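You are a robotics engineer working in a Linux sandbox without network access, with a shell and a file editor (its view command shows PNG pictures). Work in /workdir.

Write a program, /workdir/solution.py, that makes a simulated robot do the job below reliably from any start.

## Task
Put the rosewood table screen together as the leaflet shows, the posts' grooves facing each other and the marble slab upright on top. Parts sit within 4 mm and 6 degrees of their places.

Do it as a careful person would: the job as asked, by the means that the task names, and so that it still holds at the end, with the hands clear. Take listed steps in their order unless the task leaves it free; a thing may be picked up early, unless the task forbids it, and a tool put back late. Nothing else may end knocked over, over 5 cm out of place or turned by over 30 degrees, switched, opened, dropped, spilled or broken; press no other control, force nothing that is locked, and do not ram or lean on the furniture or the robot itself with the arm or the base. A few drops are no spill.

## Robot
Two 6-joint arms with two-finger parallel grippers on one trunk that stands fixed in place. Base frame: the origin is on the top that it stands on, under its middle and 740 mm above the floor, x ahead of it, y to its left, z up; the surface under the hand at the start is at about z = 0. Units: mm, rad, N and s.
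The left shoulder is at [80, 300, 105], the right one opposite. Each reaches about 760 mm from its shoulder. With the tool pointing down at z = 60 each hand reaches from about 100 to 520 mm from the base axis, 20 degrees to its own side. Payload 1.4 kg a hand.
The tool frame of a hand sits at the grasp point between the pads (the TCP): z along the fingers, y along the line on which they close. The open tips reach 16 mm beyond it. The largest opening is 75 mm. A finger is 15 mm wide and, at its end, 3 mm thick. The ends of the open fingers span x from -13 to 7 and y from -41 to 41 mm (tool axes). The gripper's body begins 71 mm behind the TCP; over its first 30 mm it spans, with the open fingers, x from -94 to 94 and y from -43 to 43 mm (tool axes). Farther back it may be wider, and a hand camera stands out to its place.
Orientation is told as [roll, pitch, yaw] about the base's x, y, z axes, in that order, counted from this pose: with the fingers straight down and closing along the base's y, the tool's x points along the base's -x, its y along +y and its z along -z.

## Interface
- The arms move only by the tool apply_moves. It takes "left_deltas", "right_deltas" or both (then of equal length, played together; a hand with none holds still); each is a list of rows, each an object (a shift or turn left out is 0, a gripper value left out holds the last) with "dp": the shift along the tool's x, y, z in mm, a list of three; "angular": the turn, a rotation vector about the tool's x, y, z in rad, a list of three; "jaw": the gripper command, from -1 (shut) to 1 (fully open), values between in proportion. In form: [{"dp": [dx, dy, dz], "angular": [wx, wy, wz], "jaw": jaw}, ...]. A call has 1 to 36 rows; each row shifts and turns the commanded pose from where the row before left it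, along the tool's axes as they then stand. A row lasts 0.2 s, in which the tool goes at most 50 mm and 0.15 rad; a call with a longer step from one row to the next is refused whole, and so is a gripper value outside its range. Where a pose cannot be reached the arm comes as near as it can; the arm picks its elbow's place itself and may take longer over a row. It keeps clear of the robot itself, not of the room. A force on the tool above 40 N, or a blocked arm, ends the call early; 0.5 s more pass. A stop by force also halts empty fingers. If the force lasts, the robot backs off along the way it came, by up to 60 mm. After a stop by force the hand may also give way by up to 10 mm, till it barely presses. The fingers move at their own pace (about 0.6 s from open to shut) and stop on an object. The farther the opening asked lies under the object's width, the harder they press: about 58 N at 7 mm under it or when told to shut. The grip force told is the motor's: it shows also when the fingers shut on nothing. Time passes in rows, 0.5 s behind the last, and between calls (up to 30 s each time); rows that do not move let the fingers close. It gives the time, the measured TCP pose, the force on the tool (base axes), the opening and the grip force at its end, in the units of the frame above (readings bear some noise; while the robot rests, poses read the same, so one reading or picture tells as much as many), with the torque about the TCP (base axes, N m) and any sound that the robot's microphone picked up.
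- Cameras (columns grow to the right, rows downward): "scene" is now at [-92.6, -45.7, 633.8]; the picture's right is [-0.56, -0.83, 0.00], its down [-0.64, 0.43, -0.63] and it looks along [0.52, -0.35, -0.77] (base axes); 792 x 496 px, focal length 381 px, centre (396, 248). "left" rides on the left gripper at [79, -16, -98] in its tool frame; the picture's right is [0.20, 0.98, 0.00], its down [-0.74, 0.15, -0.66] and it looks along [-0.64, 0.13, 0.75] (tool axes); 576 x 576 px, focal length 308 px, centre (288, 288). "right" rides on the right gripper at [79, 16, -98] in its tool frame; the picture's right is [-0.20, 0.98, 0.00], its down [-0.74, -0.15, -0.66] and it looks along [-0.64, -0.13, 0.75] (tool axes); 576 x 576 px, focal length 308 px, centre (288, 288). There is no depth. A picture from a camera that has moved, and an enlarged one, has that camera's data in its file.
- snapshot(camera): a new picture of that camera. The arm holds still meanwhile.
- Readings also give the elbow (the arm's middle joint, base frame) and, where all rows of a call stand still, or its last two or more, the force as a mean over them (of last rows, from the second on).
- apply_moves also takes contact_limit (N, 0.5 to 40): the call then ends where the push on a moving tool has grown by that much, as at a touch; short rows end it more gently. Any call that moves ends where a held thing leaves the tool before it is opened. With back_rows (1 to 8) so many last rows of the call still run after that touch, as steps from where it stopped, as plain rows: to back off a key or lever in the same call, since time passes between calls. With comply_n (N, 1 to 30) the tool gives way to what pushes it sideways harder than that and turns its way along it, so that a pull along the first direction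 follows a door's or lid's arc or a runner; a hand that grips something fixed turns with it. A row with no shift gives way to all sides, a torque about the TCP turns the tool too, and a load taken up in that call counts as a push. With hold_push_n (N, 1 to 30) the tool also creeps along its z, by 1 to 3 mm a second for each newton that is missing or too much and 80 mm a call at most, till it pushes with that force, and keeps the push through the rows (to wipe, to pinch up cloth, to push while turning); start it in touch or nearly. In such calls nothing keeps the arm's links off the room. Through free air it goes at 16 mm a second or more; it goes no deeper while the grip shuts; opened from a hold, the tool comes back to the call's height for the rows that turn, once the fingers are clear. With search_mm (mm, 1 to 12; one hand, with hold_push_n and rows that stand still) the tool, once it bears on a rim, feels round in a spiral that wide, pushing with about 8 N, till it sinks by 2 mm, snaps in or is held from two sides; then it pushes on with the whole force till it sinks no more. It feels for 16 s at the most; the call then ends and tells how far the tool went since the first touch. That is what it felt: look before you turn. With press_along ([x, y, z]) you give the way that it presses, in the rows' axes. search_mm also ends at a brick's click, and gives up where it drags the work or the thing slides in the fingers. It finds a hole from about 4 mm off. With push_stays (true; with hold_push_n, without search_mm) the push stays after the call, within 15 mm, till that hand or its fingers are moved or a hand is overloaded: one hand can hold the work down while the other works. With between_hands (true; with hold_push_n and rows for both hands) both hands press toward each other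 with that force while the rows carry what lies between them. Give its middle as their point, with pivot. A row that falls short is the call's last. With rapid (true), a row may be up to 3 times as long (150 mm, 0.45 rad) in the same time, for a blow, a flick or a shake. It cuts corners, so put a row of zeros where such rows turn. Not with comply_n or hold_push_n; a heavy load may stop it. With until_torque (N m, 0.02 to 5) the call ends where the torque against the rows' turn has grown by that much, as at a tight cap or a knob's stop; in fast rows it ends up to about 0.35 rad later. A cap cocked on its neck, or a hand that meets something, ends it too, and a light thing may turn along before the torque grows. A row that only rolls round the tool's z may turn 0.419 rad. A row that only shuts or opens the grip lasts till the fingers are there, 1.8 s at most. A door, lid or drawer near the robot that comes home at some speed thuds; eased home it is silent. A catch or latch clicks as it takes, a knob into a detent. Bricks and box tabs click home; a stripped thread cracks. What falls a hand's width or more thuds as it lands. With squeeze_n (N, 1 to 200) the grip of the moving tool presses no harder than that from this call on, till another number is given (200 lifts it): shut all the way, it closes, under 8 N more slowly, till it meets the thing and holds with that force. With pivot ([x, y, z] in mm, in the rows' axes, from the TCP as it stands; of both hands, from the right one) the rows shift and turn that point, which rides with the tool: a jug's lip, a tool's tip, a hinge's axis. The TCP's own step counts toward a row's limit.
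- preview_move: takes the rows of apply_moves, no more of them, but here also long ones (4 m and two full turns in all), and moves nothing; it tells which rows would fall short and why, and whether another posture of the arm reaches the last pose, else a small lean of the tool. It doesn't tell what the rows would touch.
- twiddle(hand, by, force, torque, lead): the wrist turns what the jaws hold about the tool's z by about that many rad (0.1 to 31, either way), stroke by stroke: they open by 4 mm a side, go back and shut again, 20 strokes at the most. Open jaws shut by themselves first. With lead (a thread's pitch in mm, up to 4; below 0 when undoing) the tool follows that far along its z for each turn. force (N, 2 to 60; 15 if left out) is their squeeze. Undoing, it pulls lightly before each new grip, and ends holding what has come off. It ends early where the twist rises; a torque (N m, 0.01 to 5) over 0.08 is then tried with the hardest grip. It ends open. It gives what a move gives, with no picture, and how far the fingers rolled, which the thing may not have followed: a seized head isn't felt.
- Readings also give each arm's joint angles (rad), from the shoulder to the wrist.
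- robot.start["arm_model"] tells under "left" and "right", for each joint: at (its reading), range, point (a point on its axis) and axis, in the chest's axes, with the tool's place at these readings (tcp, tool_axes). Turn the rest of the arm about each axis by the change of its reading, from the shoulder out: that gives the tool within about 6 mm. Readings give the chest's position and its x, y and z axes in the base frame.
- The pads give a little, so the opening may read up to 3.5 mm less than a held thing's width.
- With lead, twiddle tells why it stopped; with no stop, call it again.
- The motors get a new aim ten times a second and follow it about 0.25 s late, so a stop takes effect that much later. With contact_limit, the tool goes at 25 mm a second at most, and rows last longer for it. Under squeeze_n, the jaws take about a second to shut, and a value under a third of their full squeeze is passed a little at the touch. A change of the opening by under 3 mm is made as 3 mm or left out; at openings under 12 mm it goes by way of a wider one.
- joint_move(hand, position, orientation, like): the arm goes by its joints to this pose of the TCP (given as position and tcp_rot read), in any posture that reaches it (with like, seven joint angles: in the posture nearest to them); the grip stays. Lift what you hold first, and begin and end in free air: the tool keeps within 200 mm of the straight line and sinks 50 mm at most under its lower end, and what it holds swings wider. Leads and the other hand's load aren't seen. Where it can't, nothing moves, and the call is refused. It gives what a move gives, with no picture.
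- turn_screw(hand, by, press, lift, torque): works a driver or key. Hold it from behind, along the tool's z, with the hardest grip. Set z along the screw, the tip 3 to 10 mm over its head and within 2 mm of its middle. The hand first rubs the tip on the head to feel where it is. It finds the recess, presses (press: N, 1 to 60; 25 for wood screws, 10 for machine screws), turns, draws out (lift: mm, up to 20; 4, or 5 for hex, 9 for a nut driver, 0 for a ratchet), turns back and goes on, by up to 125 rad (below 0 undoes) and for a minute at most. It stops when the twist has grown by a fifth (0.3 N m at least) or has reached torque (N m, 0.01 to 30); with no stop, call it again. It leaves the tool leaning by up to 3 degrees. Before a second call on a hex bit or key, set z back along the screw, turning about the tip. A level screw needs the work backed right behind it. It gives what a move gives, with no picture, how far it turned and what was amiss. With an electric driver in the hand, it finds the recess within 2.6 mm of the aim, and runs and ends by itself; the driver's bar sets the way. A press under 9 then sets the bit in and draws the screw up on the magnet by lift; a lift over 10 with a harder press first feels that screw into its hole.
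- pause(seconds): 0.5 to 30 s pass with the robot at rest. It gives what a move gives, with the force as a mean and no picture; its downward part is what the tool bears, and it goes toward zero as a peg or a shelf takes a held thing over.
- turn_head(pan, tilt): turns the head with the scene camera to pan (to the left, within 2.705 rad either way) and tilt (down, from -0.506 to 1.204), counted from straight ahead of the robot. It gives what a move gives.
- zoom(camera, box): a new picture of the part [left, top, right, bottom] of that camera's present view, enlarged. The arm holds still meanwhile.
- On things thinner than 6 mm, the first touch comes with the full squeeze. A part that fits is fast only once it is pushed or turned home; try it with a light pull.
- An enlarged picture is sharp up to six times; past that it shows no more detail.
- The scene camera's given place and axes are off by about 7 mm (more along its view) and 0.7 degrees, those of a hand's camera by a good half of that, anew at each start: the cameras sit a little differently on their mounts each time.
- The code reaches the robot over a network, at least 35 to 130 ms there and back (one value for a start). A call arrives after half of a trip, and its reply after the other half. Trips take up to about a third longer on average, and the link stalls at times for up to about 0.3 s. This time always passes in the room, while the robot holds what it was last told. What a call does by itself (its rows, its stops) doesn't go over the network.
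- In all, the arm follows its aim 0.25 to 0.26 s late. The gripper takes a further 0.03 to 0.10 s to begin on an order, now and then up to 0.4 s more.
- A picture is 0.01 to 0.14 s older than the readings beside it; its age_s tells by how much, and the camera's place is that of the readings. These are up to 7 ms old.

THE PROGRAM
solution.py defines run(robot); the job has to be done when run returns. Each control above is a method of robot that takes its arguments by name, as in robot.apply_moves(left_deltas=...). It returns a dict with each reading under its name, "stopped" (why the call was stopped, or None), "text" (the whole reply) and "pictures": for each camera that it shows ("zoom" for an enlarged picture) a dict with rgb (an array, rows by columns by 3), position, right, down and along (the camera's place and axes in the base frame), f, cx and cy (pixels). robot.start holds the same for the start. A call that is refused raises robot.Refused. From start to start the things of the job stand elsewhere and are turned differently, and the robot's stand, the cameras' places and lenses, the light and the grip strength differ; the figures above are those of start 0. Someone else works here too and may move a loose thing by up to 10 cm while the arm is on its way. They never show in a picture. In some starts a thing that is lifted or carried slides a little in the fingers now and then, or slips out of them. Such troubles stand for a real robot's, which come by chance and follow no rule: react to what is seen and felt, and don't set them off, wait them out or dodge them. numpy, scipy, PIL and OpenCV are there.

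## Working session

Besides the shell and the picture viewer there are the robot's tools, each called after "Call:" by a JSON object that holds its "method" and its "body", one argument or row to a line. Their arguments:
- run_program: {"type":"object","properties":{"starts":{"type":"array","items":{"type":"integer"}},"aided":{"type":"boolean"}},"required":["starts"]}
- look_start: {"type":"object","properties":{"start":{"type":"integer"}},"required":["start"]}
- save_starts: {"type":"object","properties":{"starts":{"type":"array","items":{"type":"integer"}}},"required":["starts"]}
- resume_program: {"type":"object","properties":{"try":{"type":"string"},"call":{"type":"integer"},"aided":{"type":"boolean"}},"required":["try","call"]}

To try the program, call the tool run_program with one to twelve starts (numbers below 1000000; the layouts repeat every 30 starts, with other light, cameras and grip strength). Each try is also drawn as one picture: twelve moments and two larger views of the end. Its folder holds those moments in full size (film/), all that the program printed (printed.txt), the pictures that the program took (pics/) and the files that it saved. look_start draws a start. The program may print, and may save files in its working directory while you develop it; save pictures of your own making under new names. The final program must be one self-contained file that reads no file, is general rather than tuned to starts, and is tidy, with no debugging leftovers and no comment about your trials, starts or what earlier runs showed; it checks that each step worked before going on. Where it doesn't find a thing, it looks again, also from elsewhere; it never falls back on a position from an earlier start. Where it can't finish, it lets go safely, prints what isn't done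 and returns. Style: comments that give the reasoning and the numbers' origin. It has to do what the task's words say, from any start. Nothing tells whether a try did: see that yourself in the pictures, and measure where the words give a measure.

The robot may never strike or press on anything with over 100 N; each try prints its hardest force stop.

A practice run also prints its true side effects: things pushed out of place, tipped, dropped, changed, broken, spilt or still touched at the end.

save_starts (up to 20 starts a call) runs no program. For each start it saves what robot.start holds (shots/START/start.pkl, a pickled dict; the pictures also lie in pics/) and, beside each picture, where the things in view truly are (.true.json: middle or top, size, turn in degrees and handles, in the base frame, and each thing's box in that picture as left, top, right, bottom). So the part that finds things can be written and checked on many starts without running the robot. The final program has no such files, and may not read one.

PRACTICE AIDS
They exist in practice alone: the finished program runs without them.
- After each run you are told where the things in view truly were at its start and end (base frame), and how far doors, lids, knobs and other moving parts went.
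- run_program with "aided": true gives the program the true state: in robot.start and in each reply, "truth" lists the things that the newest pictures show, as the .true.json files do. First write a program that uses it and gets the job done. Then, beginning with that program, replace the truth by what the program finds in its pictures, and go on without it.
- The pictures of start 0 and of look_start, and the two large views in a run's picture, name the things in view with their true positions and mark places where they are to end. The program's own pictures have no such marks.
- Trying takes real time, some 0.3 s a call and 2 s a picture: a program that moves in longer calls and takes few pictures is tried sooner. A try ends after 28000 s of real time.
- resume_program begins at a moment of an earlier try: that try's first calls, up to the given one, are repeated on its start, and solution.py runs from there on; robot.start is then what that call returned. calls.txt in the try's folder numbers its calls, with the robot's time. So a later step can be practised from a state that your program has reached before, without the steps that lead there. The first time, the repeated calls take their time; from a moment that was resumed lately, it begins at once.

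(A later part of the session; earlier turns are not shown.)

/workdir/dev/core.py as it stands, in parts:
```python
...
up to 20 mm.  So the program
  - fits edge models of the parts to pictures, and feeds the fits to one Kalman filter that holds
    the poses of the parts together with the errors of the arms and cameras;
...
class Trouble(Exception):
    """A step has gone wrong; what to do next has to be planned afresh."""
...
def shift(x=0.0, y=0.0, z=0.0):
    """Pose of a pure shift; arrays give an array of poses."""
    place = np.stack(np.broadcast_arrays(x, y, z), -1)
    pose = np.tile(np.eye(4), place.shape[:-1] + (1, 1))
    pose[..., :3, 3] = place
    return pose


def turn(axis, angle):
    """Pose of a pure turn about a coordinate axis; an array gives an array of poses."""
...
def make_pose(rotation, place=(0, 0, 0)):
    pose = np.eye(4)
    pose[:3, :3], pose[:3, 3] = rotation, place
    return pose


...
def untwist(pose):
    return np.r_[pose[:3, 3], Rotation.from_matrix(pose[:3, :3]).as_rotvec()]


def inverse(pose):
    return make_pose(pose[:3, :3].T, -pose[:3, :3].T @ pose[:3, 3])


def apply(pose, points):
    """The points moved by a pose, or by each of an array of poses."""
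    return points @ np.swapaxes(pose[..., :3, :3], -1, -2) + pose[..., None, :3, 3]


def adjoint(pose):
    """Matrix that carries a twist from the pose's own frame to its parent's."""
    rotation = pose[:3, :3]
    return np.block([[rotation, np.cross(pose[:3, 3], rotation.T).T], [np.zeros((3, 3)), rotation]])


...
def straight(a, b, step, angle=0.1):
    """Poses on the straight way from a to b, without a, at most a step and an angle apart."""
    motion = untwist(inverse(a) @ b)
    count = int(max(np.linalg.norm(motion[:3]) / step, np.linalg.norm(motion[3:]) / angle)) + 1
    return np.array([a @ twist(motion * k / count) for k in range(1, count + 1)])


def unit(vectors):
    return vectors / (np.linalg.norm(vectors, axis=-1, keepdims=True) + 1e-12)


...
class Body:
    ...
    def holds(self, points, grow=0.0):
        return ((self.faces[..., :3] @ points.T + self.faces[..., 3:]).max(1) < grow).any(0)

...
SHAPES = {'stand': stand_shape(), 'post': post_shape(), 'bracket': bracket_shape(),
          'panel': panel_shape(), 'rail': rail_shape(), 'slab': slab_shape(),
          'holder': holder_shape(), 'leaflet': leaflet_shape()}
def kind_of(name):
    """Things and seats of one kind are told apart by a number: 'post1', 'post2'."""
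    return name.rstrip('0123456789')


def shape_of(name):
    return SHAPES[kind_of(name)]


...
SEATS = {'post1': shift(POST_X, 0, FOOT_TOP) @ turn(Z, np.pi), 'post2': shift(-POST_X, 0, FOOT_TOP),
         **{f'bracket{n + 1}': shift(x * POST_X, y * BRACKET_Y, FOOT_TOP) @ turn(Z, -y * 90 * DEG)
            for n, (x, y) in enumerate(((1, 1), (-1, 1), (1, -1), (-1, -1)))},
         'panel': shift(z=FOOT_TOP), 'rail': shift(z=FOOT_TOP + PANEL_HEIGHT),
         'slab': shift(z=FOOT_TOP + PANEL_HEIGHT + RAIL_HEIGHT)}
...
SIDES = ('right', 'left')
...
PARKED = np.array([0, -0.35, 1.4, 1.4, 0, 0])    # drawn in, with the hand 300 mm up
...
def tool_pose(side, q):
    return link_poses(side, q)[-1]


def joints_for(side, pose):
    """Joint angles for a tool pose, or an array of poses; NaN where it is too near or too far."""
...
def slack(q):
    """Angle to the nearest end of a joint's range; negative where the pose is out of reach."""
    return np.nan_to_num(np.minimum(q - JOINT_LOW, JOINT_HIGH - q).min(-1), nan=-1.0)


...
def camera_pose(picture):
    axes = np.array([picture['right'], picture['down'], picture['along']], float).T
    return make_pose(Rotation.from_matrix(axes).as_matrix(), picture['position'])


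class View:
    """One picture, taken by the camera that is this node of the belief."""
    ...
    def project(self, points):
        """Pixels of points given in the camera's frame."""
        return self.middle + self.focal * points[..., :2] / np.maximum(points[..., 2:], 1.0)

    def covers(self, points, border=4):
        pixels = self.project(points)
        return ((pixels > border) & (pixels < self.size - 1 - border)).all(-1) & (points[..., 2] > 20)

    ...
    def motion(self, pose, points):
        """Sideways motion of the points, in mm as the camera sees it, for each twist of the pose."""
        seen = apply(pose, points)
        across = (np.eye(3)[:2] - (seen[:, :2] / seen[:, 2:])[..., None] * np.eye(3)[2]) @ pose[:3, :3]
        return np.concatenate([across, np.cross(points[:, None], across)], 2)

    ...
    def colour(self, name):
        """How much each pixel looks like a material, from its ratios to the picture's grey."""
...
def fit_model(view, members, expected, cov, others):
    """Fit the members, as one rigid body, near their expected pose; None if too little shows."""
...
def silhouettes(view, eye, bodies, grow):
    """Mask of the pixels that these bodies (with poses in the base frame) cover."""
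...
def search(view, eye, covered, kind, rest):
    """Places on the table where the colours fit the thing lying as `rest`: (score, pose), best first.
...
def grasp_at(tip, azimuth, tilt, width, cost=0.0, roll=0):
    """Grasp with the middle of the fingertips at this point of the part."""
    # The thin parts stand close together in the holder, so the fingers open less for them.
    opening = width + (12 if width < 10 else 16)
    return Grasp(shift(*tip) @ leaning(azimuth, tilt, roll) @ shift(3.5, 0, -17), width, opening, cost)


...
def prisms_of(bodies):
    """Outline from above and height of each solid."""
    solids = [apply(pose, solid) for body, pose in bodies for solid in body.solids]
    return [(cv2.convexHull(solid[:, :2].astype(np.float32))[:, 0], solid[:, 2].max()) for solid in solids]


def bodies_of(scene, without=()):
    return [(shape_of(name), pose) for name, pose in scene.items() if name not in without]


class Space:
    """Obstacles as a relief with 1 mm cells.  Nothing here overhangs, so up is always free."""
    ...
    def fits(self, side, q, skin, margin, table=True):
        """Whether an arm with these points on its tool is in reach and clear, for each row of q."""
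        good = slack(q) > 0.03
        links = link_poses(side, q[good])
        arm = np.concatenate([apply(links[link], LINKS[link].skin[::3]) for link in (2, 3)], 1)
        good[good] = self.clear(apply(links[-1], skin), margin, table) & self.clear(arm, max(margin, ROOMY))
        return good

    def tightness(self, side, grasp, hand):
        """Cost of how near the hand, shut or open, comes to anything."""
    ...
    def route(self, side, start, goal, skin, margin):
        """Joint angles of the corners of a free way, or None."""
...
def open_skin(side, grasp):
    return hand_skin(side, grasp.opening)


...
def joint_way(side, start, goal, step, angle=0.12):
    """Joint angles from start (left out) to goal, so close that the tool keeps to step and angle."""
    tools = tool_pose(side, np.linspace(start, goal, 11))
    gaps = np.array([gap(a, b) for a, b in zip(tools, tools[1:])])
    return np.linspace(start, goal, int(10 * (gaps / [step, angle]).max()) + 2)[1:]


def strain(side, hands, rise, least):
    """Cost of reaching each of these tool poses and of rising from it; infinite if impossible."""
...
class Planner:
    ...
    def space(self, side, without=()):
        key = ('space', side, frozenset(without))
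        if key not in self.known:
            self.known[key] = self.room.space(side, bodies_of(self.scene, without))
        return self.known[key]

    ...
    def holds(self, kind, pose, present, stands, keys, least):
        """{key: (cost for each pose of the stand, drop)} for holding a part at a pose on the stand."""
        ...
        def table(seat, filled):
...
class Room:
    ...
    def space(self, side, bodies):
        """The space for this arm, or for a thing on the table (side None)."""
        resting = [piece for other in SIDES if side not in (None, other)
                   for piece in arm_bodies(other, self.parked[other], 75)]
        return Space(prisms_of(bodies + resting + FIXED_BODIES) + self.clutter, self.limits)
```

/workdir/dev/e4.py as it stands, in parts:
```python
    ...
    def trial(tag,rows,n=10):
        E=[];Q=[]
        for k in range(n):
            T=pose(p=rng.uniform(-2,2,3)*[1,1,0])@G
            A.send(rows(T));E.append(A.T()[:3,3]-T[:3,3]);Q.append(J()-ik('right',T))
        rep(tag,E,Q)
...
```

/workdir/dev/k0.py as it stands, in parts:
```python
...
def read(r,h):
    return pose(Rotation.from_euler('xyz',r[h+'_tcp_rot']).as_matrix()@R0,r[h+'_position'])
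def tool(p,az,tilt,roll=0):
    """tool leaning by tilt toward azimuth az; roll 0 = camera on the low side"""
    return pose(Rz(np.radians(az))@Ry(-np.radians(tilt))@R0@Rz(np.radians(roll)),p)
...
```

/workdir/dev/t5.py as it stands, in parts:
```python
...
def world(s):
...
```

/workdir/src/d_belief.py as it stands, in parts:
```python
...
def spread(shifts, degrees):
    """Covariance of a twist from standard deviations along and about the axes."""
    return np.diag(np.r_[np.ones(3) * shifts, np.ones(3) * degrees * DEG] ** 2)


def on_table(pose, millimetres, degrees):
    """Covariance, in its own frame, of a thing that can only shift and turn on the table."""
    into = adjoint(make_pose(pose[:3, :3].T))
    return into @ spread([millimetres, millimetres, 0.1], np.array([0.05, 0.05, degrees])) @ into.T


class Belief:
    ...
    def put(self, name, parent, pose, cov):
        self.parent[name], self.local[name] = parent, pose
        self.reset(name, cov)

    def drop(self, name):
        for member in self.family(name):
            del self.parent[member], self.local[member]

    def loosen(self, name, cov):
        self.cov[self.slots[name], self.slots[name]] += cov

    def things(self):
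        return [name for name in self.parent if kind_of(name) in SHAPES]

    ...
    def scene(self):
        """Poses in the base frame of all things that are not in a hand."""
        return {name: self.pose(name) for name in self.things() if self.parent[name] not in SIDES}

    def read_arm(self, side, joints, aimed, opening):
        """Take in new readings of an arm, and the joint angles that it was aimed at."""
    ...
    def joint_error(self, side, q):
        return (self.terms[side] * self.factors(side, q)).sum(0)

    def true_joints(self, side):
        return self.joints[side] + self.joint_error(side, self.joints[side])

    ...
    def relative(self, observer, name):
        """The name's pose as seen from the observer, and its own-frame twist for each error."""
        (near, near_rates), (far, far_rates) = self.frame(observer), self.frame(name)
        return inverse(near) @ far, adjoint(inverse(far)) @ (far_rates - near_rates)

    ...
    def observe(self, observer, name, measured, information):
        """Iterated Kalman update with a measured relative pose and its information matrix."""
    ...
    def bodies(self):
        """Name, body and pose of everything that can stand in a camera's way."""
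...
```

View /tmp/a.png

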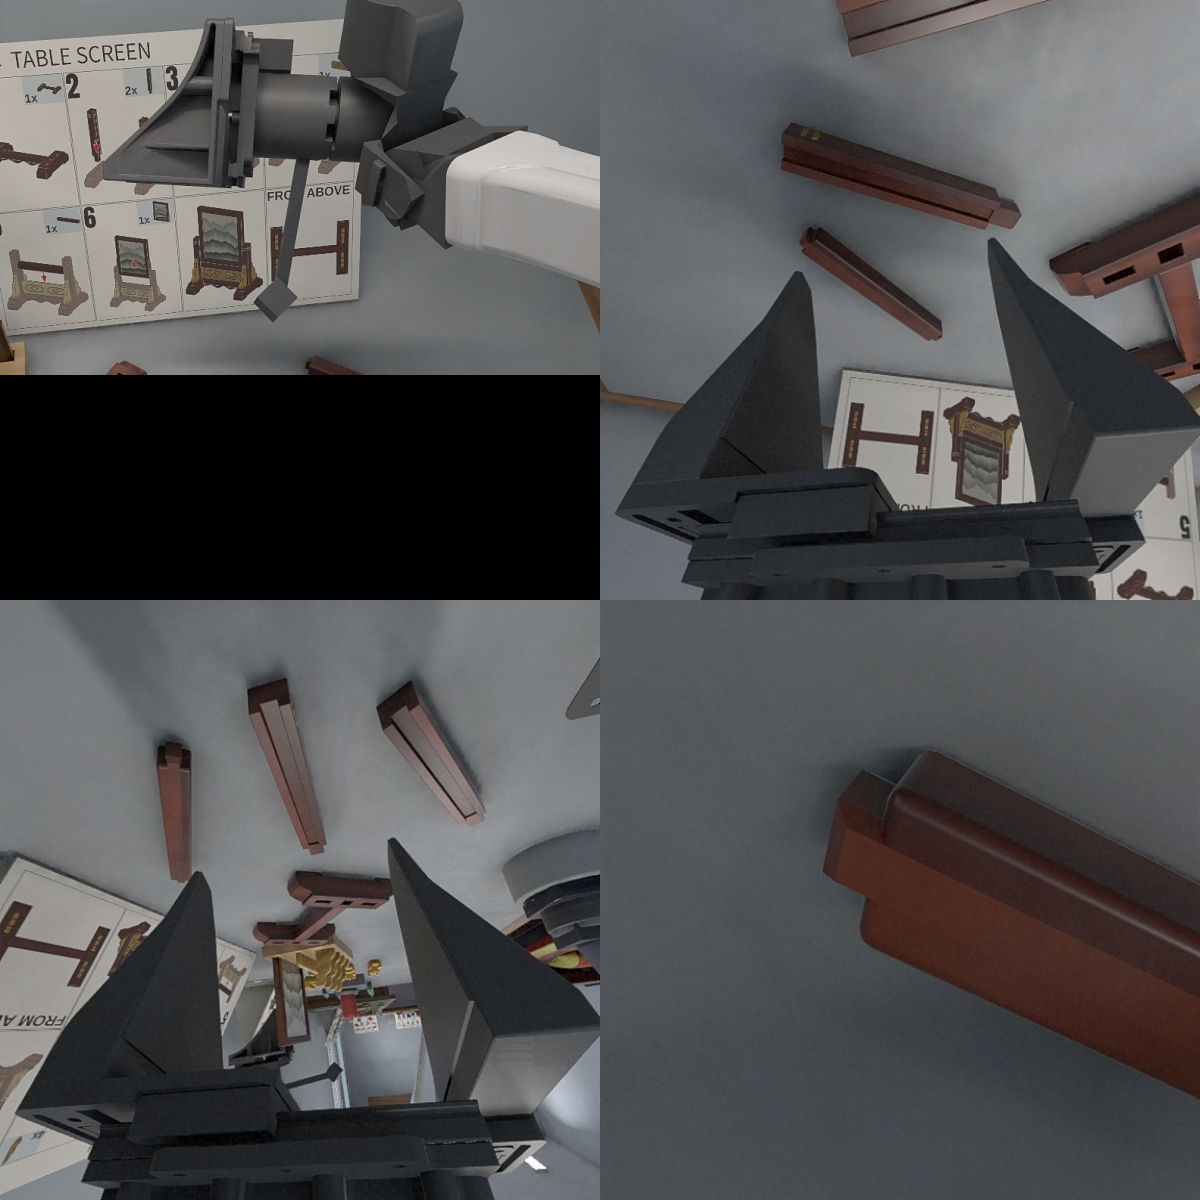

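```bash
cd /workdir/dev; cat /tmp/t5.out; cat > t10.py <<'E'
from t5 import *
import core
fam={'A':[(0,t,[(8,20),(8,30),(3,15),(9,42)]) for t in range(0,72,6)],'B':[(180,-t,[(4.5,20),(4.5,30),(7,40)]) for t in range(0,66,6)]}
frame=Space(prisms_of([(SHAPES['stand'],np.eye(4))]+bodies_of({s:SEATS[s] for s in ('post1','post2','bracket2','bracket3','bracket4')})))
for k,F in fam.items():
    print(k,[(t,[frame.tightness('right',g,SEATS['bracket1']@g.pose) for g in [grasp_at((x,0,z),az,t,8) for x,z in P]]) for az,t,P in F])
for s in map(int,sys.argv[1:]):
    P,room=world(s);room.parked={'right':np.r_[-1.2,PARKED[1:]],'left':np.r_[1.2,PARKED[1:]]};out=[]
    for b in range(1,5):
        n=f'bracket{b}';o=''
        for side in SIDES:
            sp=room.space(side,bodies_of(P,[n,'stand','post1','post2','rail']))
            for k,F in fam.items():
                ok=[]
                for az,t,Ps in F:
                    for x,z in Ps:
                        g=grasp_at((x,0,z),az,t,8);h=P[n]@g.pose;q=joints_for(side,h[None])
                        if strain(side,h,35,.07)<99 and sp.tightness(side,g,h)<9 and sp.fits(side,q,open_skin(side,g),2.5)[0]: ok.append(abs(t));break
                if ok: o+=f'{side[0]}{k}{min(ok)}-{max(ok)} '
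        out.append(o)
    print(s,P['holder'][:2,3].round(),round(np.degrees(np.arctan2(P['holder'][1,0],P['holder'][0,0]))),'| '.join(out),flush=True)
E
export OMP_NUM_THREADS=1 OPENBLAS_NUM_THREADS=1; python t10.py $(seq 0 29)
```

```text
0 13s stand:r>(320,-320,135)t0 p1:rt72 p2:rt72 p2:rt55 b1:rt55 b2:rt55 STUCK
1 13s stand:r>(380,-100,-30)t0 p2:rt63 p1:rt72 p1:lt48 b1:rt55 b2:rt55 b4:lt10 STUCK
2 13s p1:rt55 stand:r>(241,-181,-44)t20 stand:r>(240,-180,-30)t44 p2:rt72 p2:rt36 b3:rt10 STUCK
3 12s p2:rt55 p1:r>(49,-146,-163)t18 p1:lt55 p1:lt36 b1:lt55 STUCK
4 16s stand:r>(320,-340,135)t15 p1:rt72 p2:r>(323,-519,36)t0 p2:rt55 p2:rt55 b1:rt55 b2:rt55 STUCK
5 16s stand:r>(280,-100,-165)t0 p2:rt55 p1:rt55 p1:rt55 b1:rt55 b2:rt55 b3:lt55 b4:lt55 panel:rt30d16 rail:rt30 slab:rt58
6 20s stand:r>(260,-340,-75)t15 p1:rt72 stand:r>(260,-340,-115)t20 p2:rt72 p2:rt36 b1:rt55 STUCK
7 19s stand:r>(360,-160,-0)t0 p2:rt63 p1:rt72 p1:rt55 b1:rt55 b3:rt10 STUCK
8 17s stand:r>(300,-180,60)t0 p1:rt63 p2:r>(393,-382,64)t0 p2:rt55 p2:rt55 b1:rt55 b2:rt55 stand:l>(300,-173,40)t44 b4:rt20 stand:l>(300,-180,0)t44 b3:rt55 panel:rt22d8 rail:rt30 slab:rt58
9 10s stand:r>(320,-160,0)t0d35 p2:rt63 p1:rt63 p1:rt55 b1:rt30 b2:rt30 b3:lt55 b4:lt55 panel:rt22d8 rail:rt22 slab:rt58
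10 18s p2:rt63 stand:r>(280,-80,-165)t35 p1:r>(183,-227,97)t20 p1:rt55 p1:rt55 STUCK
11 10s p2:rt63 p1:rt55 stand:r>(240,20,15)t44 p1:rt12 b1:lt55 b2:lt48 STUCK
12 12s stand:r>(320,-240,-135)t15 p1:rt72 p2:r>(321,-516,40)t0 p2:rt55 p2:rt55 b1:rt10 b2:rt10 STUCK
13 14s stand:r>(340,-220,165)t0 p1:rt63 p2:rt63 p2:rt55 b1:rt10 b3:rt20 stand:r>(329,-231,-179)t44 b4:lt55 stand:l>(340,-280,-165)t52 b2:rt10 panel:rt22d8 rail:rt22 slab:rt50
14 14s p1:rt63 stand:r>(200,-420,-117)t20 p2:rt55 p2:rt36 b1:rt55 stand:r>(260,-240,-45)t44 b2:lt20 STUCK
15 7s stand:r>(140,-120,0)t15 p2:rt55 STUCK
16 16s stand:r>(180,-60,-150)t15 p1:rt63 p2:rt63 p2:rt55 b4:rt55 STUCK
17 9s stand:r>(260,-240,-30)t0 p1:rt63 stand:r>(260,-240,121)t20 p2:rt72 p2:rt36 b1:rt55 STUCK
A [(0, [inf, inf, inf, inf]), (6, [inf, inf, inf, inf]), (12, [inf, inf, inf, inf]), (18, [inf, inf, inf, inf]), (24, [inf, inf, inf, inf]), (30, [inf, inf, inf, inf]), (36, [inf, inf, inf, inf]), (42, [inf, inf, inf, inf]), (48, [inf, inf, 1.0, 3.0]), (54, [1.0, 1.0, 0.0, 1.0]), (60, [1.0, 1.0, 0.0, 1.0]), (66, [inf, 1.0, inf, 1.0])]
B [(0, [1.0, 1.0, inf]), (-6, [1.0, 1.0, inf]), (-12, [1.0, 1.0, inf]), (-18, [1.0, 1.0, inf]), (-24, [1.0, 1.0, 3.0]), (-30, [1.0, 1.0, 3.0]), (-36, [1.0, 1.0, 1.0]), (-42, [0.0, 0.0, 1.0]), (-48, [0.0, 0.0, 1.0]), (-54, [0.0, 0.0, 1.0]), (-60, [inf, 0.0, 0.0])]
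0 [245. -65.] 14 rA12-66 rB42-60 | rA12-66 rB36-42 lA12-42 lB6-18 | rA12-60 rB24-30 lA12-42 lB6-18 | rA12-48 rB18-24 lA12-42 lB6-18 
1 [218.  48.] 34 rA12-66 lA12-30 lB6-30 | rA12-66 lA12-30 lB6-30 | rA12-30 lA12-30 lB6-18 | rA12-12 lA12-24 lB6-12 
2 [182.  43.] -6 | rA12-24 | rA12-24 lA12-30 lB6-6 | rA12-24 lA12-36 lB6-12 
3 [323. 266.] 9 rA42-66 rB36-36 lA12-66 | rA54-60 lA12-42 | lA12-36 | lA12-30 
4 [333. -48.] 14 rA12-66 lA24-66 lB12-60 | rA12-66 lA12-66 lB6-60 | rA12-66 lA12-66 lB6-60 | rA12-66 lA12-66 lB6-60 
5 [379.  93.] 7 rA12-66 lA12-66 lB36-54 | rA12-66 lA12-66 | rA18-66 lA12-66 | rA30-66 lA12-66 
6 [365. -90.] -8 rA12-66 lA24-66 | rA12-66 rB48-60 lA12-66 | rA12-66 rB30-60 lA12-66 | rA12-66 rB24-60 lA12-66 
7 [209.  12.] 17 rA12-54 rB24-30 lA12-42 lB6-12 | rA12-42 rB18-18 lA12-42 lB6-12 | rA12-12 rB12-12 lA12-36 lB6-12 | rA12-12 rB6-6 lB6-6 
8 [355.  44.] 2 rA12-66 lA12-66 lB24-60 | rA12-66 lA12-66 lB36-60 | rA12-66 rB36-54 lA12-66 | rA12-66 rB24-60 lA12-66 
9 [291.  30.] -18 rA12-60 rB6-42 lA12-66 | rA12-60 rB6-42 lA12-66 | rA12-60 rB6-42 lA12-66 | rA12-54 rB12-42 lA12-66 
10 [259. 182.] -28 lA12-30 | lA12-24 | lA12-18 | lA12-24 
11 [314. 251.] 13 rA30-66 lA12-66 lB36-60 | rA42-60 lA12-54 lB42-60 | lA12-36 | lA12-30 
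12 [206. -55.] -2 rA12-42 rB6-18 lA12-24 | rA12-36 rB6-12 lA12-30 lB6-6 | rA12-18 rB6-12 lA12-30 lB6-6 | rA12-18 rB6-12 lA12-18 lB6-12 
13 [224. -11.] -28 rA12-30 rB6-12 lA12-12 | rA12-36 rB6-18 lA12-48 | rA12-36 rB6-24 lA12-60 | rA12-30 rB6-24 lA12-66 
14 [223.  56.] 19 rA12-54 lA12-48 lB6-24 | rA12-42 lA12-48 lB6-18 | rA12-30 lA12-36 lB6-18 | rA12-36 lA12-30 lB6-12 
15 [164.  58.] 15 lA12-24 | | | rA12-12 
16 [334.  48.] 33 rA12-66 lA12-48 lB6-48 | rA12-66 lA12-54 lB6-54 | rA12-66 lA12-54 lB6-60 | rA12-66 lA12-54 lB6-60 
17 [169. -53.] 24 rA12-66 rB24-60 | rA12-36 rB42-60 | rA12-30 lA12-24 | lA12-18 
18 [186. -68.] -11 rA12-30 rB6-6 lA12-18 | rA12-12 rB6-6 lA12-24 | rB6-6 lB6-6 | rA12-18 rB6-6 lB6-6 
19 [284. -74.] -14 rA12-66 rB6-42 lA12-54 lB30-30 | rA12-66 rB6-42 lA12-66 | rA12-66 rB6-48 lA12-66 | rA12-66 rB6-54 lA12-66 
20 [345.  23.] -11 rA12-66 rB6-60 lA12-66 | rA12-66 rB6-60 lA12-66 | rA12-66 rB6-60 lA12-66 | rA12-66 rB12-60 lA12-66 
21 [264.  63.] -32 rA12-30 rB6-24 lA12-66 | rA12-24 rB6-18 lA12-66 | lA12-54 | lA12-42 
22 [252. -73.] 0 rA12-66 rB12-42 lA12-30 lB12-12 | rA12-60 rB12-36 lA12-42 lB6-18 | rA12-54 rB6-30 lA12-54 lB6-24 | rA12-54 rB6-24 lA12-54 lB6-24 
23 [352.  11.] -29 rA12-60 rB6-60 lA12-66 | rA12-60 rB6-60 lA12-66 | rA12-48 rB12-48 lA12-66 | lA12-66 
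24 [312.  19.] 18 rA12-66 lA12-66 lB6-60 | rA12-66 lA12-66 lB6-60 | rA12-66 lA12-66 lB6-60 | rA12-66 lA12-66 lB6-54 
25 [267. 104.] 15 rA12-66 lA12-66 lB6-42 | rA12-60 lA12-66 lB6-42 | rA12-54 rB30-30 lA12-60 lB6-36 | rA12-42 rB18-18 lA12-60 lB6-42 
26 [233. 142.] -16 rA12-12 rB6-6 lA12-54 lB24-30 | lA12-66 lB30-60 | lA12-24 | lA12-18 
27 [345. 394.] -23 lA12-66 lB36-60 | lA12-66 lB24-60 | lA12-66 lB18-60 | lA12-66 lB12-60 
28 [233.  25.] 16 rA12-66 rB36-36 lA12-48 lB6-24 | rA12-48 lA12-48 lB6-24 | rA12-36 rB18-18 lA12-42 lB6-18 | rA12-36 rB12-12 lA12-36 lB6-18 
29 [232. -76.] 0 rA12-60 rB6-36 lA12-12 | rA12-54 rB6-24 lA12-36 lB6-12 | rA12-48 rB6-18 lA12-42 lB6-18 | rA12-42 rB6-18 lA12-42 lB6-18 
```

```bash
cd /workdir/src; cat /tmp/t5.out | tail -12; cat > h_arm.py <<'E'
# ---------------------------------------------------------------------------------------------
# Moving an arm
# ---------------------------------------------------------------------------------------------

MOST_ROWS, WIDEST = 36, 75.0
CREEP = 3.0            # mm a row; at this even pace the joints' friction stays the same
RUN_UP = 12.0          # mm of such motion after which the friction has settled


class Arm:
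    """Goals are true poses of the tool.  The aim sent to the motors differs from the goal by the
    believed error of the readings, and by a lead that makes up for friction and sag."""

    def __init__(self, robot, belief, side):
        self.robot, self.belief, self.side = robot, belief, side
        self.aim, self.aim_known = self.reading(robot.start), False
        self.lead = np.zeros(6)
        self.note(robot.start)

    def reading(self, reply):
        rotation = Rotation.from_euler('xyz', reply[f'{self.side}_tcp_rot']).as_matrix()
        return make_pose(rotation, reply[f'{self.side}_position']) @ FINGERS_DOWN

    def note(self, reply):
        """Take in a reply.  Joint and tool readings bear separate noise, so both are used."""
        told = np.array(reply[f'{self.side}_joint angles'])
        told = np.r_[told[[0, 1, 3, 4]], np.pi / 2 - told[5], -told[6]]
        solved = joints_for(self.side, self.reading(reply))
        self.note_joints(told if np.isnan(solved).any() else (told + solved) / 2,
                         reply[f'{self.side}_gripper_width'])

    def note_joints(self, joints, opening):
        self.belief.read_arm(self.side, joints, joints_for(self.side, self.aim), opening)

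    def pose(self):
        return self.belief.pose(self.side)

    def opening(self):
        return self.belief.opening[self.side]

    def play(self, rows):
        reply = self.robot.apply_moves(**{f'{self.side}_deltas': rows})
        if reply['stopped']:
            self.aim, self.aim_known = self.reading(reply), False
        self.note(reply)
        if reply['stopped']:
            raise Trouble(f"the {self.side} arm was stopped: {reply['stopped']}")

    def send(self, aims):
        """Move through these aims, one a row."""
        for first in range(0, len(aims), MOST_ROWS):
            rows = []
            for aim in aims[first:first + MOST_ROWS]:
                motion, self.aim = untwist(inverse(self.aim) @ aim), aim
                rows.append({'dp': motion[:3].tolist(), 'angular': motion[3:].tolist()})
            self.play(rows)

    def set_opening(self, opening):
        self.play([{'jaw': 2 * opening / WIDEST - 1}])

    def aimed_joints(self, q):
        if slack(q) < 0:
            raise Trouble(f'a pose is out of reach of the {self.side} arm')
        return np.clip(q - self.belief.joint_error(self.side, q) + self.lead, JOINT_LOW + 0.005, JOINT_HIGH - 0.005)

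    def aim_for(self, goal):
        return tool_pose(self.side, self.aimed_joints(joints_for(self.side, goal)))

    def line(self, goals, step=CREEP):
        """Go straight to one goal, or through several, at this many mm a row."""
        aims = [self.aim]
        for goal in np.reshape(goals, (-1, 4, 4)):
            aims.extend(straight(aims[-1], self.aim_for(goal), step, min(step / 100, 0.12)))
        self.send(aims[1:])

    def swing(self, q):
        """Go to these true joint angles, all joints evenly; only for free air."""
        self.lead = np.zeros(6)
        goal = self.aimed_joints(q)
        self.send(tool_pose(self.side, joint_way(self.side, self.belief.joints[self.side], goal, 30)))
        # Rows only add to the robot's own aim, which is not told; a joint move sets it outright.
        if not self.aim_known or np.abs(goal - self.belief.joints[self.side]).max() > 0.06:
            self.note(self.robot.joint_move(
                hand=self.side, position=self.aim[:3, 3].tolist(),
                orientation=Rotation.from_matrix((self.aim @ FINGERS_DOWN)[:3, :3]).as_euler('xyz').tolist(),
                like=[goal[0], goal[1], 0.0, goal[2], goal[3], np.pi / 2 - goal[4], -goal[5]]))
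            self.aim_known = True

    def travel(self, space, q, skin, margins=(ROOMY, 12.0, 6.0)):
        """Go round the obstacles to these joint angles, keeping the widest margin that allows it."""
        for margin in margins:
            corners = space.route(self.side, self.belief.true_joints(self.side), q, skin, margin)
            if corners:
                for corner in corners:
                    self.swing(corner)
                return
        raise Trouble(f'the {self.side} arm finds no free way')

    def miss(self, goal, point=(0, 0, 0)):
        """From where this point of the tool is, to where it should be."""
        return (goal - self.pose())[:3] @ [*point, 1]

    def learn(self, goal):
        """Add what the joints fall short of the goal to the lead."""
        short = joints_for(self.side, goal) - self.belief.true_joints(self.side)
        self.lead = np.clip(self.lead + np.nan_to_num(short), -0.06, 0.06)

    def settle(self, goal, back, tolerance, point=(0, 0, 0)):
        """Come to the goal from the direction `back`, until the point is true across that direction.

        Friction holds the joints up to 2 mm short, on the side they came from.  Arriving just as
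        the arm will go on makes that shortfall repeat, so that the lead can take it out.
        """
        behind = shift(*RUN_UP * unit(back)) @ goal
        for _ in range(7):
            start, end = self.aim_for(behind), self.aim_for(goal)
            self.send([*straight(self.aim, start, 8.0), *straight(start, end, CREEP + 0.1)])
            miss = self.miss(goal, point)
            if np.linalg.norm(np.cross(miss, unit(back))) < tolerance and np.linalg.norm(miss) < 3 * tolerance:
                return
            self.learn(goal)


E
cat > i_eyes.py <<'E'
# ---------------------------------------------------------------------------------------------
# Looking
# ---------------------------------------------------------------------------------------------

SURE = 0.45            # share of a model's edges that a true fit finds even in poor light
HEAD_TILT = 0.887      # shows the table from the robot's foot to the leaflet
WANTED = {'holder': 1, 'leaflet': 2, 'stand': 1, 'post': 2, 'rail': 1}


def node_of(camera):
    return f'{camera} camera'


class Eyes:
    def __init__(self, robot, belief, arms):
        self.robot, self.belief, self.arms = robot, belief, arms
        self.lenses = {camera: View(node_of(camera), picture) for camera, picture in robot.start['pictures'].items()}
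        self.mounts = {}
        # The mounts are off by some 7 mm and 0.7 degrees, the hands' by half of that; most along the view.
        belief.put('head', None, camera_pose(robot.start['pictures']['scene']), spread(0.3, 0.03))
        belief.put(node_of('scene'), 'head', np.eye(4), spread([4, 4, 8], 0.5))

    def mount(self, side):
        """Learn where a resting hand's camera is said to sit."""
        picture = self.robot.snapshot(camera=side)['pictures'][side]
        self.mounts[side] = inverse(tool_pose(side, self.belief.joints[side])) @ camera_pose(picture)
        self.belief.put(node_of(side), side, self.mounts[side], spread([2.5, 2.5, 5], 0.3))

    def view(self, camera, window=None):
        if window is None:
            picture = self.robot.snapshot(camera=camera)['pictures'][camera]
        else:
            picture = self.robot.zoom(camera=camera, box=window)['pictures']['zoom']
        if camera in SIDES:
            joints = joints_for(camera, camera_pose(picture) @ inverse(self.mounts[camera]))
            if np.isfinite(joints).all():
                self.arms[camera].note_joints(joints, self.belief.opening[camera])
        return View(node_of(camera), picture)

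    def turn_head(self, pan, tilt=HEAD_TILT):
        self.robot.turn_head(pan=float(pan), tilt=float(tilt))
        picture = self.robot.snapshot(camera='scene')['pictures']['scene']
        self.belief.put('head', None, camera_pose(picture), spread(0.3, 0.03))
        return View(node_of('scene'), picture)

    def close_up(self, camera, points, margin):
        """An enlarged view of these points of the base frame, with some mm round them."""
        lens = self.lenses[camera]
        seen = apply(inverse(self.belief.pose(lens.camera)), points)
        if camera == 'scene' and not lens.covers(seen, 25).all():
            x, y, z = points.mean(0) - self.belief.pose('head')[:3, 3]
            self.turn_head(np.arctan2(y, x), min(np.arctan2(-z, np.hypot(x, y)), 1.2))
            seen = apply(inverse(self.belief.pose(lens.camera)), points)
        pixels, border = lens.project(seen), margin * lens.focal / np.maximum(seen[:, 2:], 50)
        low, high = np.clip([(pixels - border).min(0), (pixels + border).max(0)], 0, lens.size)
        share = max(((high - low) / lens.size).max(), 1 / 5)
        if share > 0.9:
            return self.view(camera)
        low = np.clip((low + high - share * lens.size) / 2, 0, (1 - share) * lens.size)
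        return self.view(camera, np.r_[low, low + share * lens.size].round().tolist())

    def corners(self, names):
        return np.vstack([apply(self.belief.pose(name), shape_of(name).corners) for name in names])

    def freedom(self, name):
        """Covariance of how a thing may have moved, when it has."""
        parent, pose = self.belief.parent[name], self.belief.local[name]
        if parent in SIDES:
            between_pads = adjoint(inverse(pose))
            return between_pads @ spread([5, 0.4, 5], np.array([0.8, 7, 0.8])) @ between_pads.T
        return on_table(name, pose, 10, 6) if parent is None else spread([0.6, 0.6, 4], 1.5)

    def model(self, view, name):
        """The thing with all that stands in it, and whatever may hide them in this view."""
        belief, family = self.belief, self.belief.family(name)
        members = [(shape_of(member), np.eye(4) if member == name else belief.local[member]) for member in family]
        eye = belief.pose(view.camera)
        others = [(body, inverse(eye) @ pose, 8.0 if owner in SIDES and node_of(owner) != view.camera else 1.0)
                  for owner, body, pose in belief.bodies()
                  if owner not in family and not body.holds(apply(inverse(pose), eye[None, :3, 3]), 3.0)[0]]
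        return members, others

    def fit(self, view, name, slack_cov=0.0):
        members, others = self.model(view, name)
        expected = self.belief.relative(view.camera, name)[0]
        return fit_model(view, members, expected, self.belief.doubt(view.camera, name) + slack_cov, others)

    def recognise(self, view, name):
        """Correct the belief by this view of a thing.  True, False, or None if too little shows."""
        freedom = self.freedom(name)
        self.belief.loosen(name, 0.04 ** 2 * freedom)
        fit, moved = self.fit(view, name), self.fit(view, name, freedom)
        if fit is None or fit.shown < 0.12:
            return None
        if moved and moved.support > max(fit.support + 0.06, SURE):
            self.belief.loosen(name, freedom)
            fit = moved
        if fit.support < SURE:
            return False if fit.shown > 0.3 else None
        self.belief.observe(view.camera, name, fit.pose, fit.information)
        return True

    def look(self, camera, names, focus=None):
        """Look at the things, or at some points of them; tells for each whether it was there."""
        doubt = max(np.sqrt(self.belief.doubt(node_of(camera), name).diagonal()[:3].max()) for name in names)
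        points = self.corners([member for name in names for member in self.belief.family(name)])
        view = self.close_up(camera, points if focus is None else focus, 14 + 2.5 * doubt)
        return {name: self.recognise(view, name) for name in names}

    def missing(self):
        """Kinds of things of which fewer are known than there are."""
        known = [kind_of(name) for name in self.belief.things()]
        return [kind for kind, count in WANTED.items() if known.count(kind) < count]

    def free_name(self, kind):
        names = [kind] if WANTED.get(kind, 1) == 1 else [f'{kind}{number + 1}' for number in range(WANTED[kind])]
        return next((name for name in names if name not in self.belief.parent), None)

    def suppose(self, name, pose):
        self.belief.put(name, None, pose, on_table(name, pose, 12, 5))
        if name == 'holder':
            for part, slot in SLOTS.items():
                self.belief.put(part, name, slot, spread([0.7, 0.7, 0.3], 0.8))

    def identify(self, camera, kind, pose):
        """Enlarge a place where the colours fit, and take the model that fits its edges best."""
        view = self.close_up(camera, apply(pose, SHAPES[kind].corners), 30)
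        centre = shift(*(pose @ [*SHAPES[kind].centre, 1])[:2])
        trials = []
        for other, guess in look_alikes(kind, pose):
            name = self.free_name(other)
            if name:
                self.suppose(name, guess)
                fit = self.fit(view, name)
                if fit and fit.shown > 0.35:
                    trials.append((fit.support, name, guess, fit))
                self.belief.drop(name)
        if trials:
            support, name, guess, fit = max(trials, key=lambda trial: trial[0])
            if support > SURE + 0.05:
                self.suppose(name, guess)
                self.belief.observe(view.camera, name, fit.pose, fit.information)

    def survey(self, pans):
        """Search what the cameras can see now for the missing things; returns the views."""
        shots = []
        for pan in pans:
            view = self.turn_head(pan)
            shots.append(('scene', view, self.belief.pose('head')))
        for kind in self.missing():
            found = []
            for camera, view, head in shots:
                eye = head @ self.belief.local[view.camera]
                covered = silhouettes(view, eye, [piece[1:] for piece in self.belief.bodies()], 2)
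                found += [(score, camera, pose) for rest in RESTS[kind]
                          for score, pose in search(view, eye, covered, kind, rest)]
            tried = []
            for score, camera, pose in sorted(found, key=lambda item: -item[0]):
                if kind not in self.missing() or len(tried) > 4 or score < (0.15 if kind == 'leaflet' else 0.45):
                    break
                centre = (pose @ [*SHAPES[kind].centre, 1])[None, :3]
                taken = any(shape_of(name).holds(apply(inverse(at), centre), 12.0)[0]
                            for name, at in self.belief.scene().items())
                if not taken and all(np.linalg.norm(centre - other) > 15 for other in tried):
                    tried.append(centre)
                    self.identify(camera, kind, pose)
        return shots


def look_alikes(kind, pose):
    """Kinds and poses that show much the same patch of colour."""
    centre = shift(*(pose @ [*SHAPES[kind].centre, 1])[:2])
    about = centre @ HALF_TURN @ inverse(centre)
    if kind == 'holder':
        return [(kind, pose), (kind, about @ pose)]
    if kind not in ('post', 'rail'):
        return [(kind, pose)]
    length = pose[:3, Z if kind == 'post' else X]
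    lying = centre @ turn(Z, np.arctan2(length[1], length[0]))
    return [('rail', lying @ rest) for rest in RESTS['rail']] + [
        ('post', lying @ end @ rest) for rest in RESTS['post'] for end in (np.eye(4), HALF_TURN)]


E
python - <<'E'
import re
p='/workdir/src/d_belief.py';s=open(p).read()
s=s.replace('''def on_table(pose, millimetres, degrees):
    """Covariance, in its own frame, of a thing that can only shift and turn on the table."""
    into = adjoint(make_pose(pose[:3, :3].T))
''','''def on_table(name, pose, millimetres, degrees):
    """Covariance, in its own frame, of a thing that can only shift and turn on the table."""
    into = adjoint(make_pose(pose[:3, :3].T, shape_of(name).centre))
''');open(p,'w').write(s)
p='/workdir/src/i_eyes.py';s=open(p).read()
s=s.replace("        centre = shift(*(pose @ [*SHAPES[kind].centre, 1])[:2])\n        trials = []","        trials = []");open(p,'w').write(s)
E
```

```text
18 16s stand:r>(320,-340,-45)t15 p2:rt72 p1:r>(354,-549,35)t0 p1:rt55 p1:rt55 STUCK
19 11s stand:r>(260,-420,180)t0d35 p1:rt72 p2:r>(266,-492,31)t20 stand:r>(280,-420,180)t35 p2:rt55 p2:rt55 b2:rt10 b1:rt30 b3:rt10 b4:rt10 panel:rt22d8 rail:rt15 slab:rt58
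20 15s stand:r>(320,-200,165)t0 p2:rt55 p1:rt72 p1:rt55 b1:rt55 b2:rt55 b3:lt55 b4:lt55 panel:rt22d8 rail:rt30 slab:rt58
21 13s stand:r>(260,-100,165)t0d35 p2:rt63 p1:r>(108,31,-114)t0 p1:lt55 p1:lt36 b2:lt55 b1:lt55 STUCK
22 14s stand:r>(320,-380,-165)t0 p1:rt72 p2:r>(327,-524,29)t0 p2:rt55 p2:rt55 b1:rt55 b2:rt55 b4:rt10 stand:r>(300,-360,180)t44 b3:rt20 panel:rt22d8 rail:rt30 slab:rt58
23 16s stand:r>(300,-220,-15)t15 p2:rt72 p1:rt55 p1:rt55 b1:rt30 b2:rt30 b3:lt55 stand:r>(320,-220,-15)t44 b4:lt55 panel:rt22d8 rail:rt22 slab:rt58
24 15s p1:rt72 stand:r>(320,-200,-120)t35 p2:rt72 p2:rt55 b1:rt55 b2:rt55 stand:r>(320,-189,-137)t44 stand:l>(320,-164,-174)t52 b3:rt55 b4:rt48 panel:rt22d8 rail:rt22 slab:rt58
25 12s stand:r>(260,-120,75)t0 p2:rt63 p1:r>(278,-355,58)t0 p1:rt55 p1:rt55 b1:rt55 b2:rt55 STUCK
26 11s p2:rt55 stand:l>(180,-100,135)t35 p1:rt72 p1:rt36 b1:lt55 STUCK
27 17s stand:r>(280,60,-90)t35 p1:l>(120,135,-139)t20 p1:lt55 p2:r>(148,56,-27)t20 p2:lt55 p2:lt55 b1:lt55 b2:lt55 b4:lt10 stand:r>(280,60,-43)t44 b3:lt20 panel:lt30d16 rail:lt22 slab:lt50
28 19s stand:r>(320,-200,-15)t0 p2:rt63 p1:rt72 p1:rt55 b1:rt55 b3:rt20 stand:r>(320,-200,4)t44 b4:rt10 STUCK
29 16s stand:r>(340,-380,-165)t0 p1:rt72 p2:r>(241,-504,17)t0 p2:rt55 p2:rt55 b1:rt55 b2:rt55 b4:rt10 stand:r>(320,-360,180)t44 b3:rt10 panel:rt22d8 rail:rt22 slab:rt50
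```

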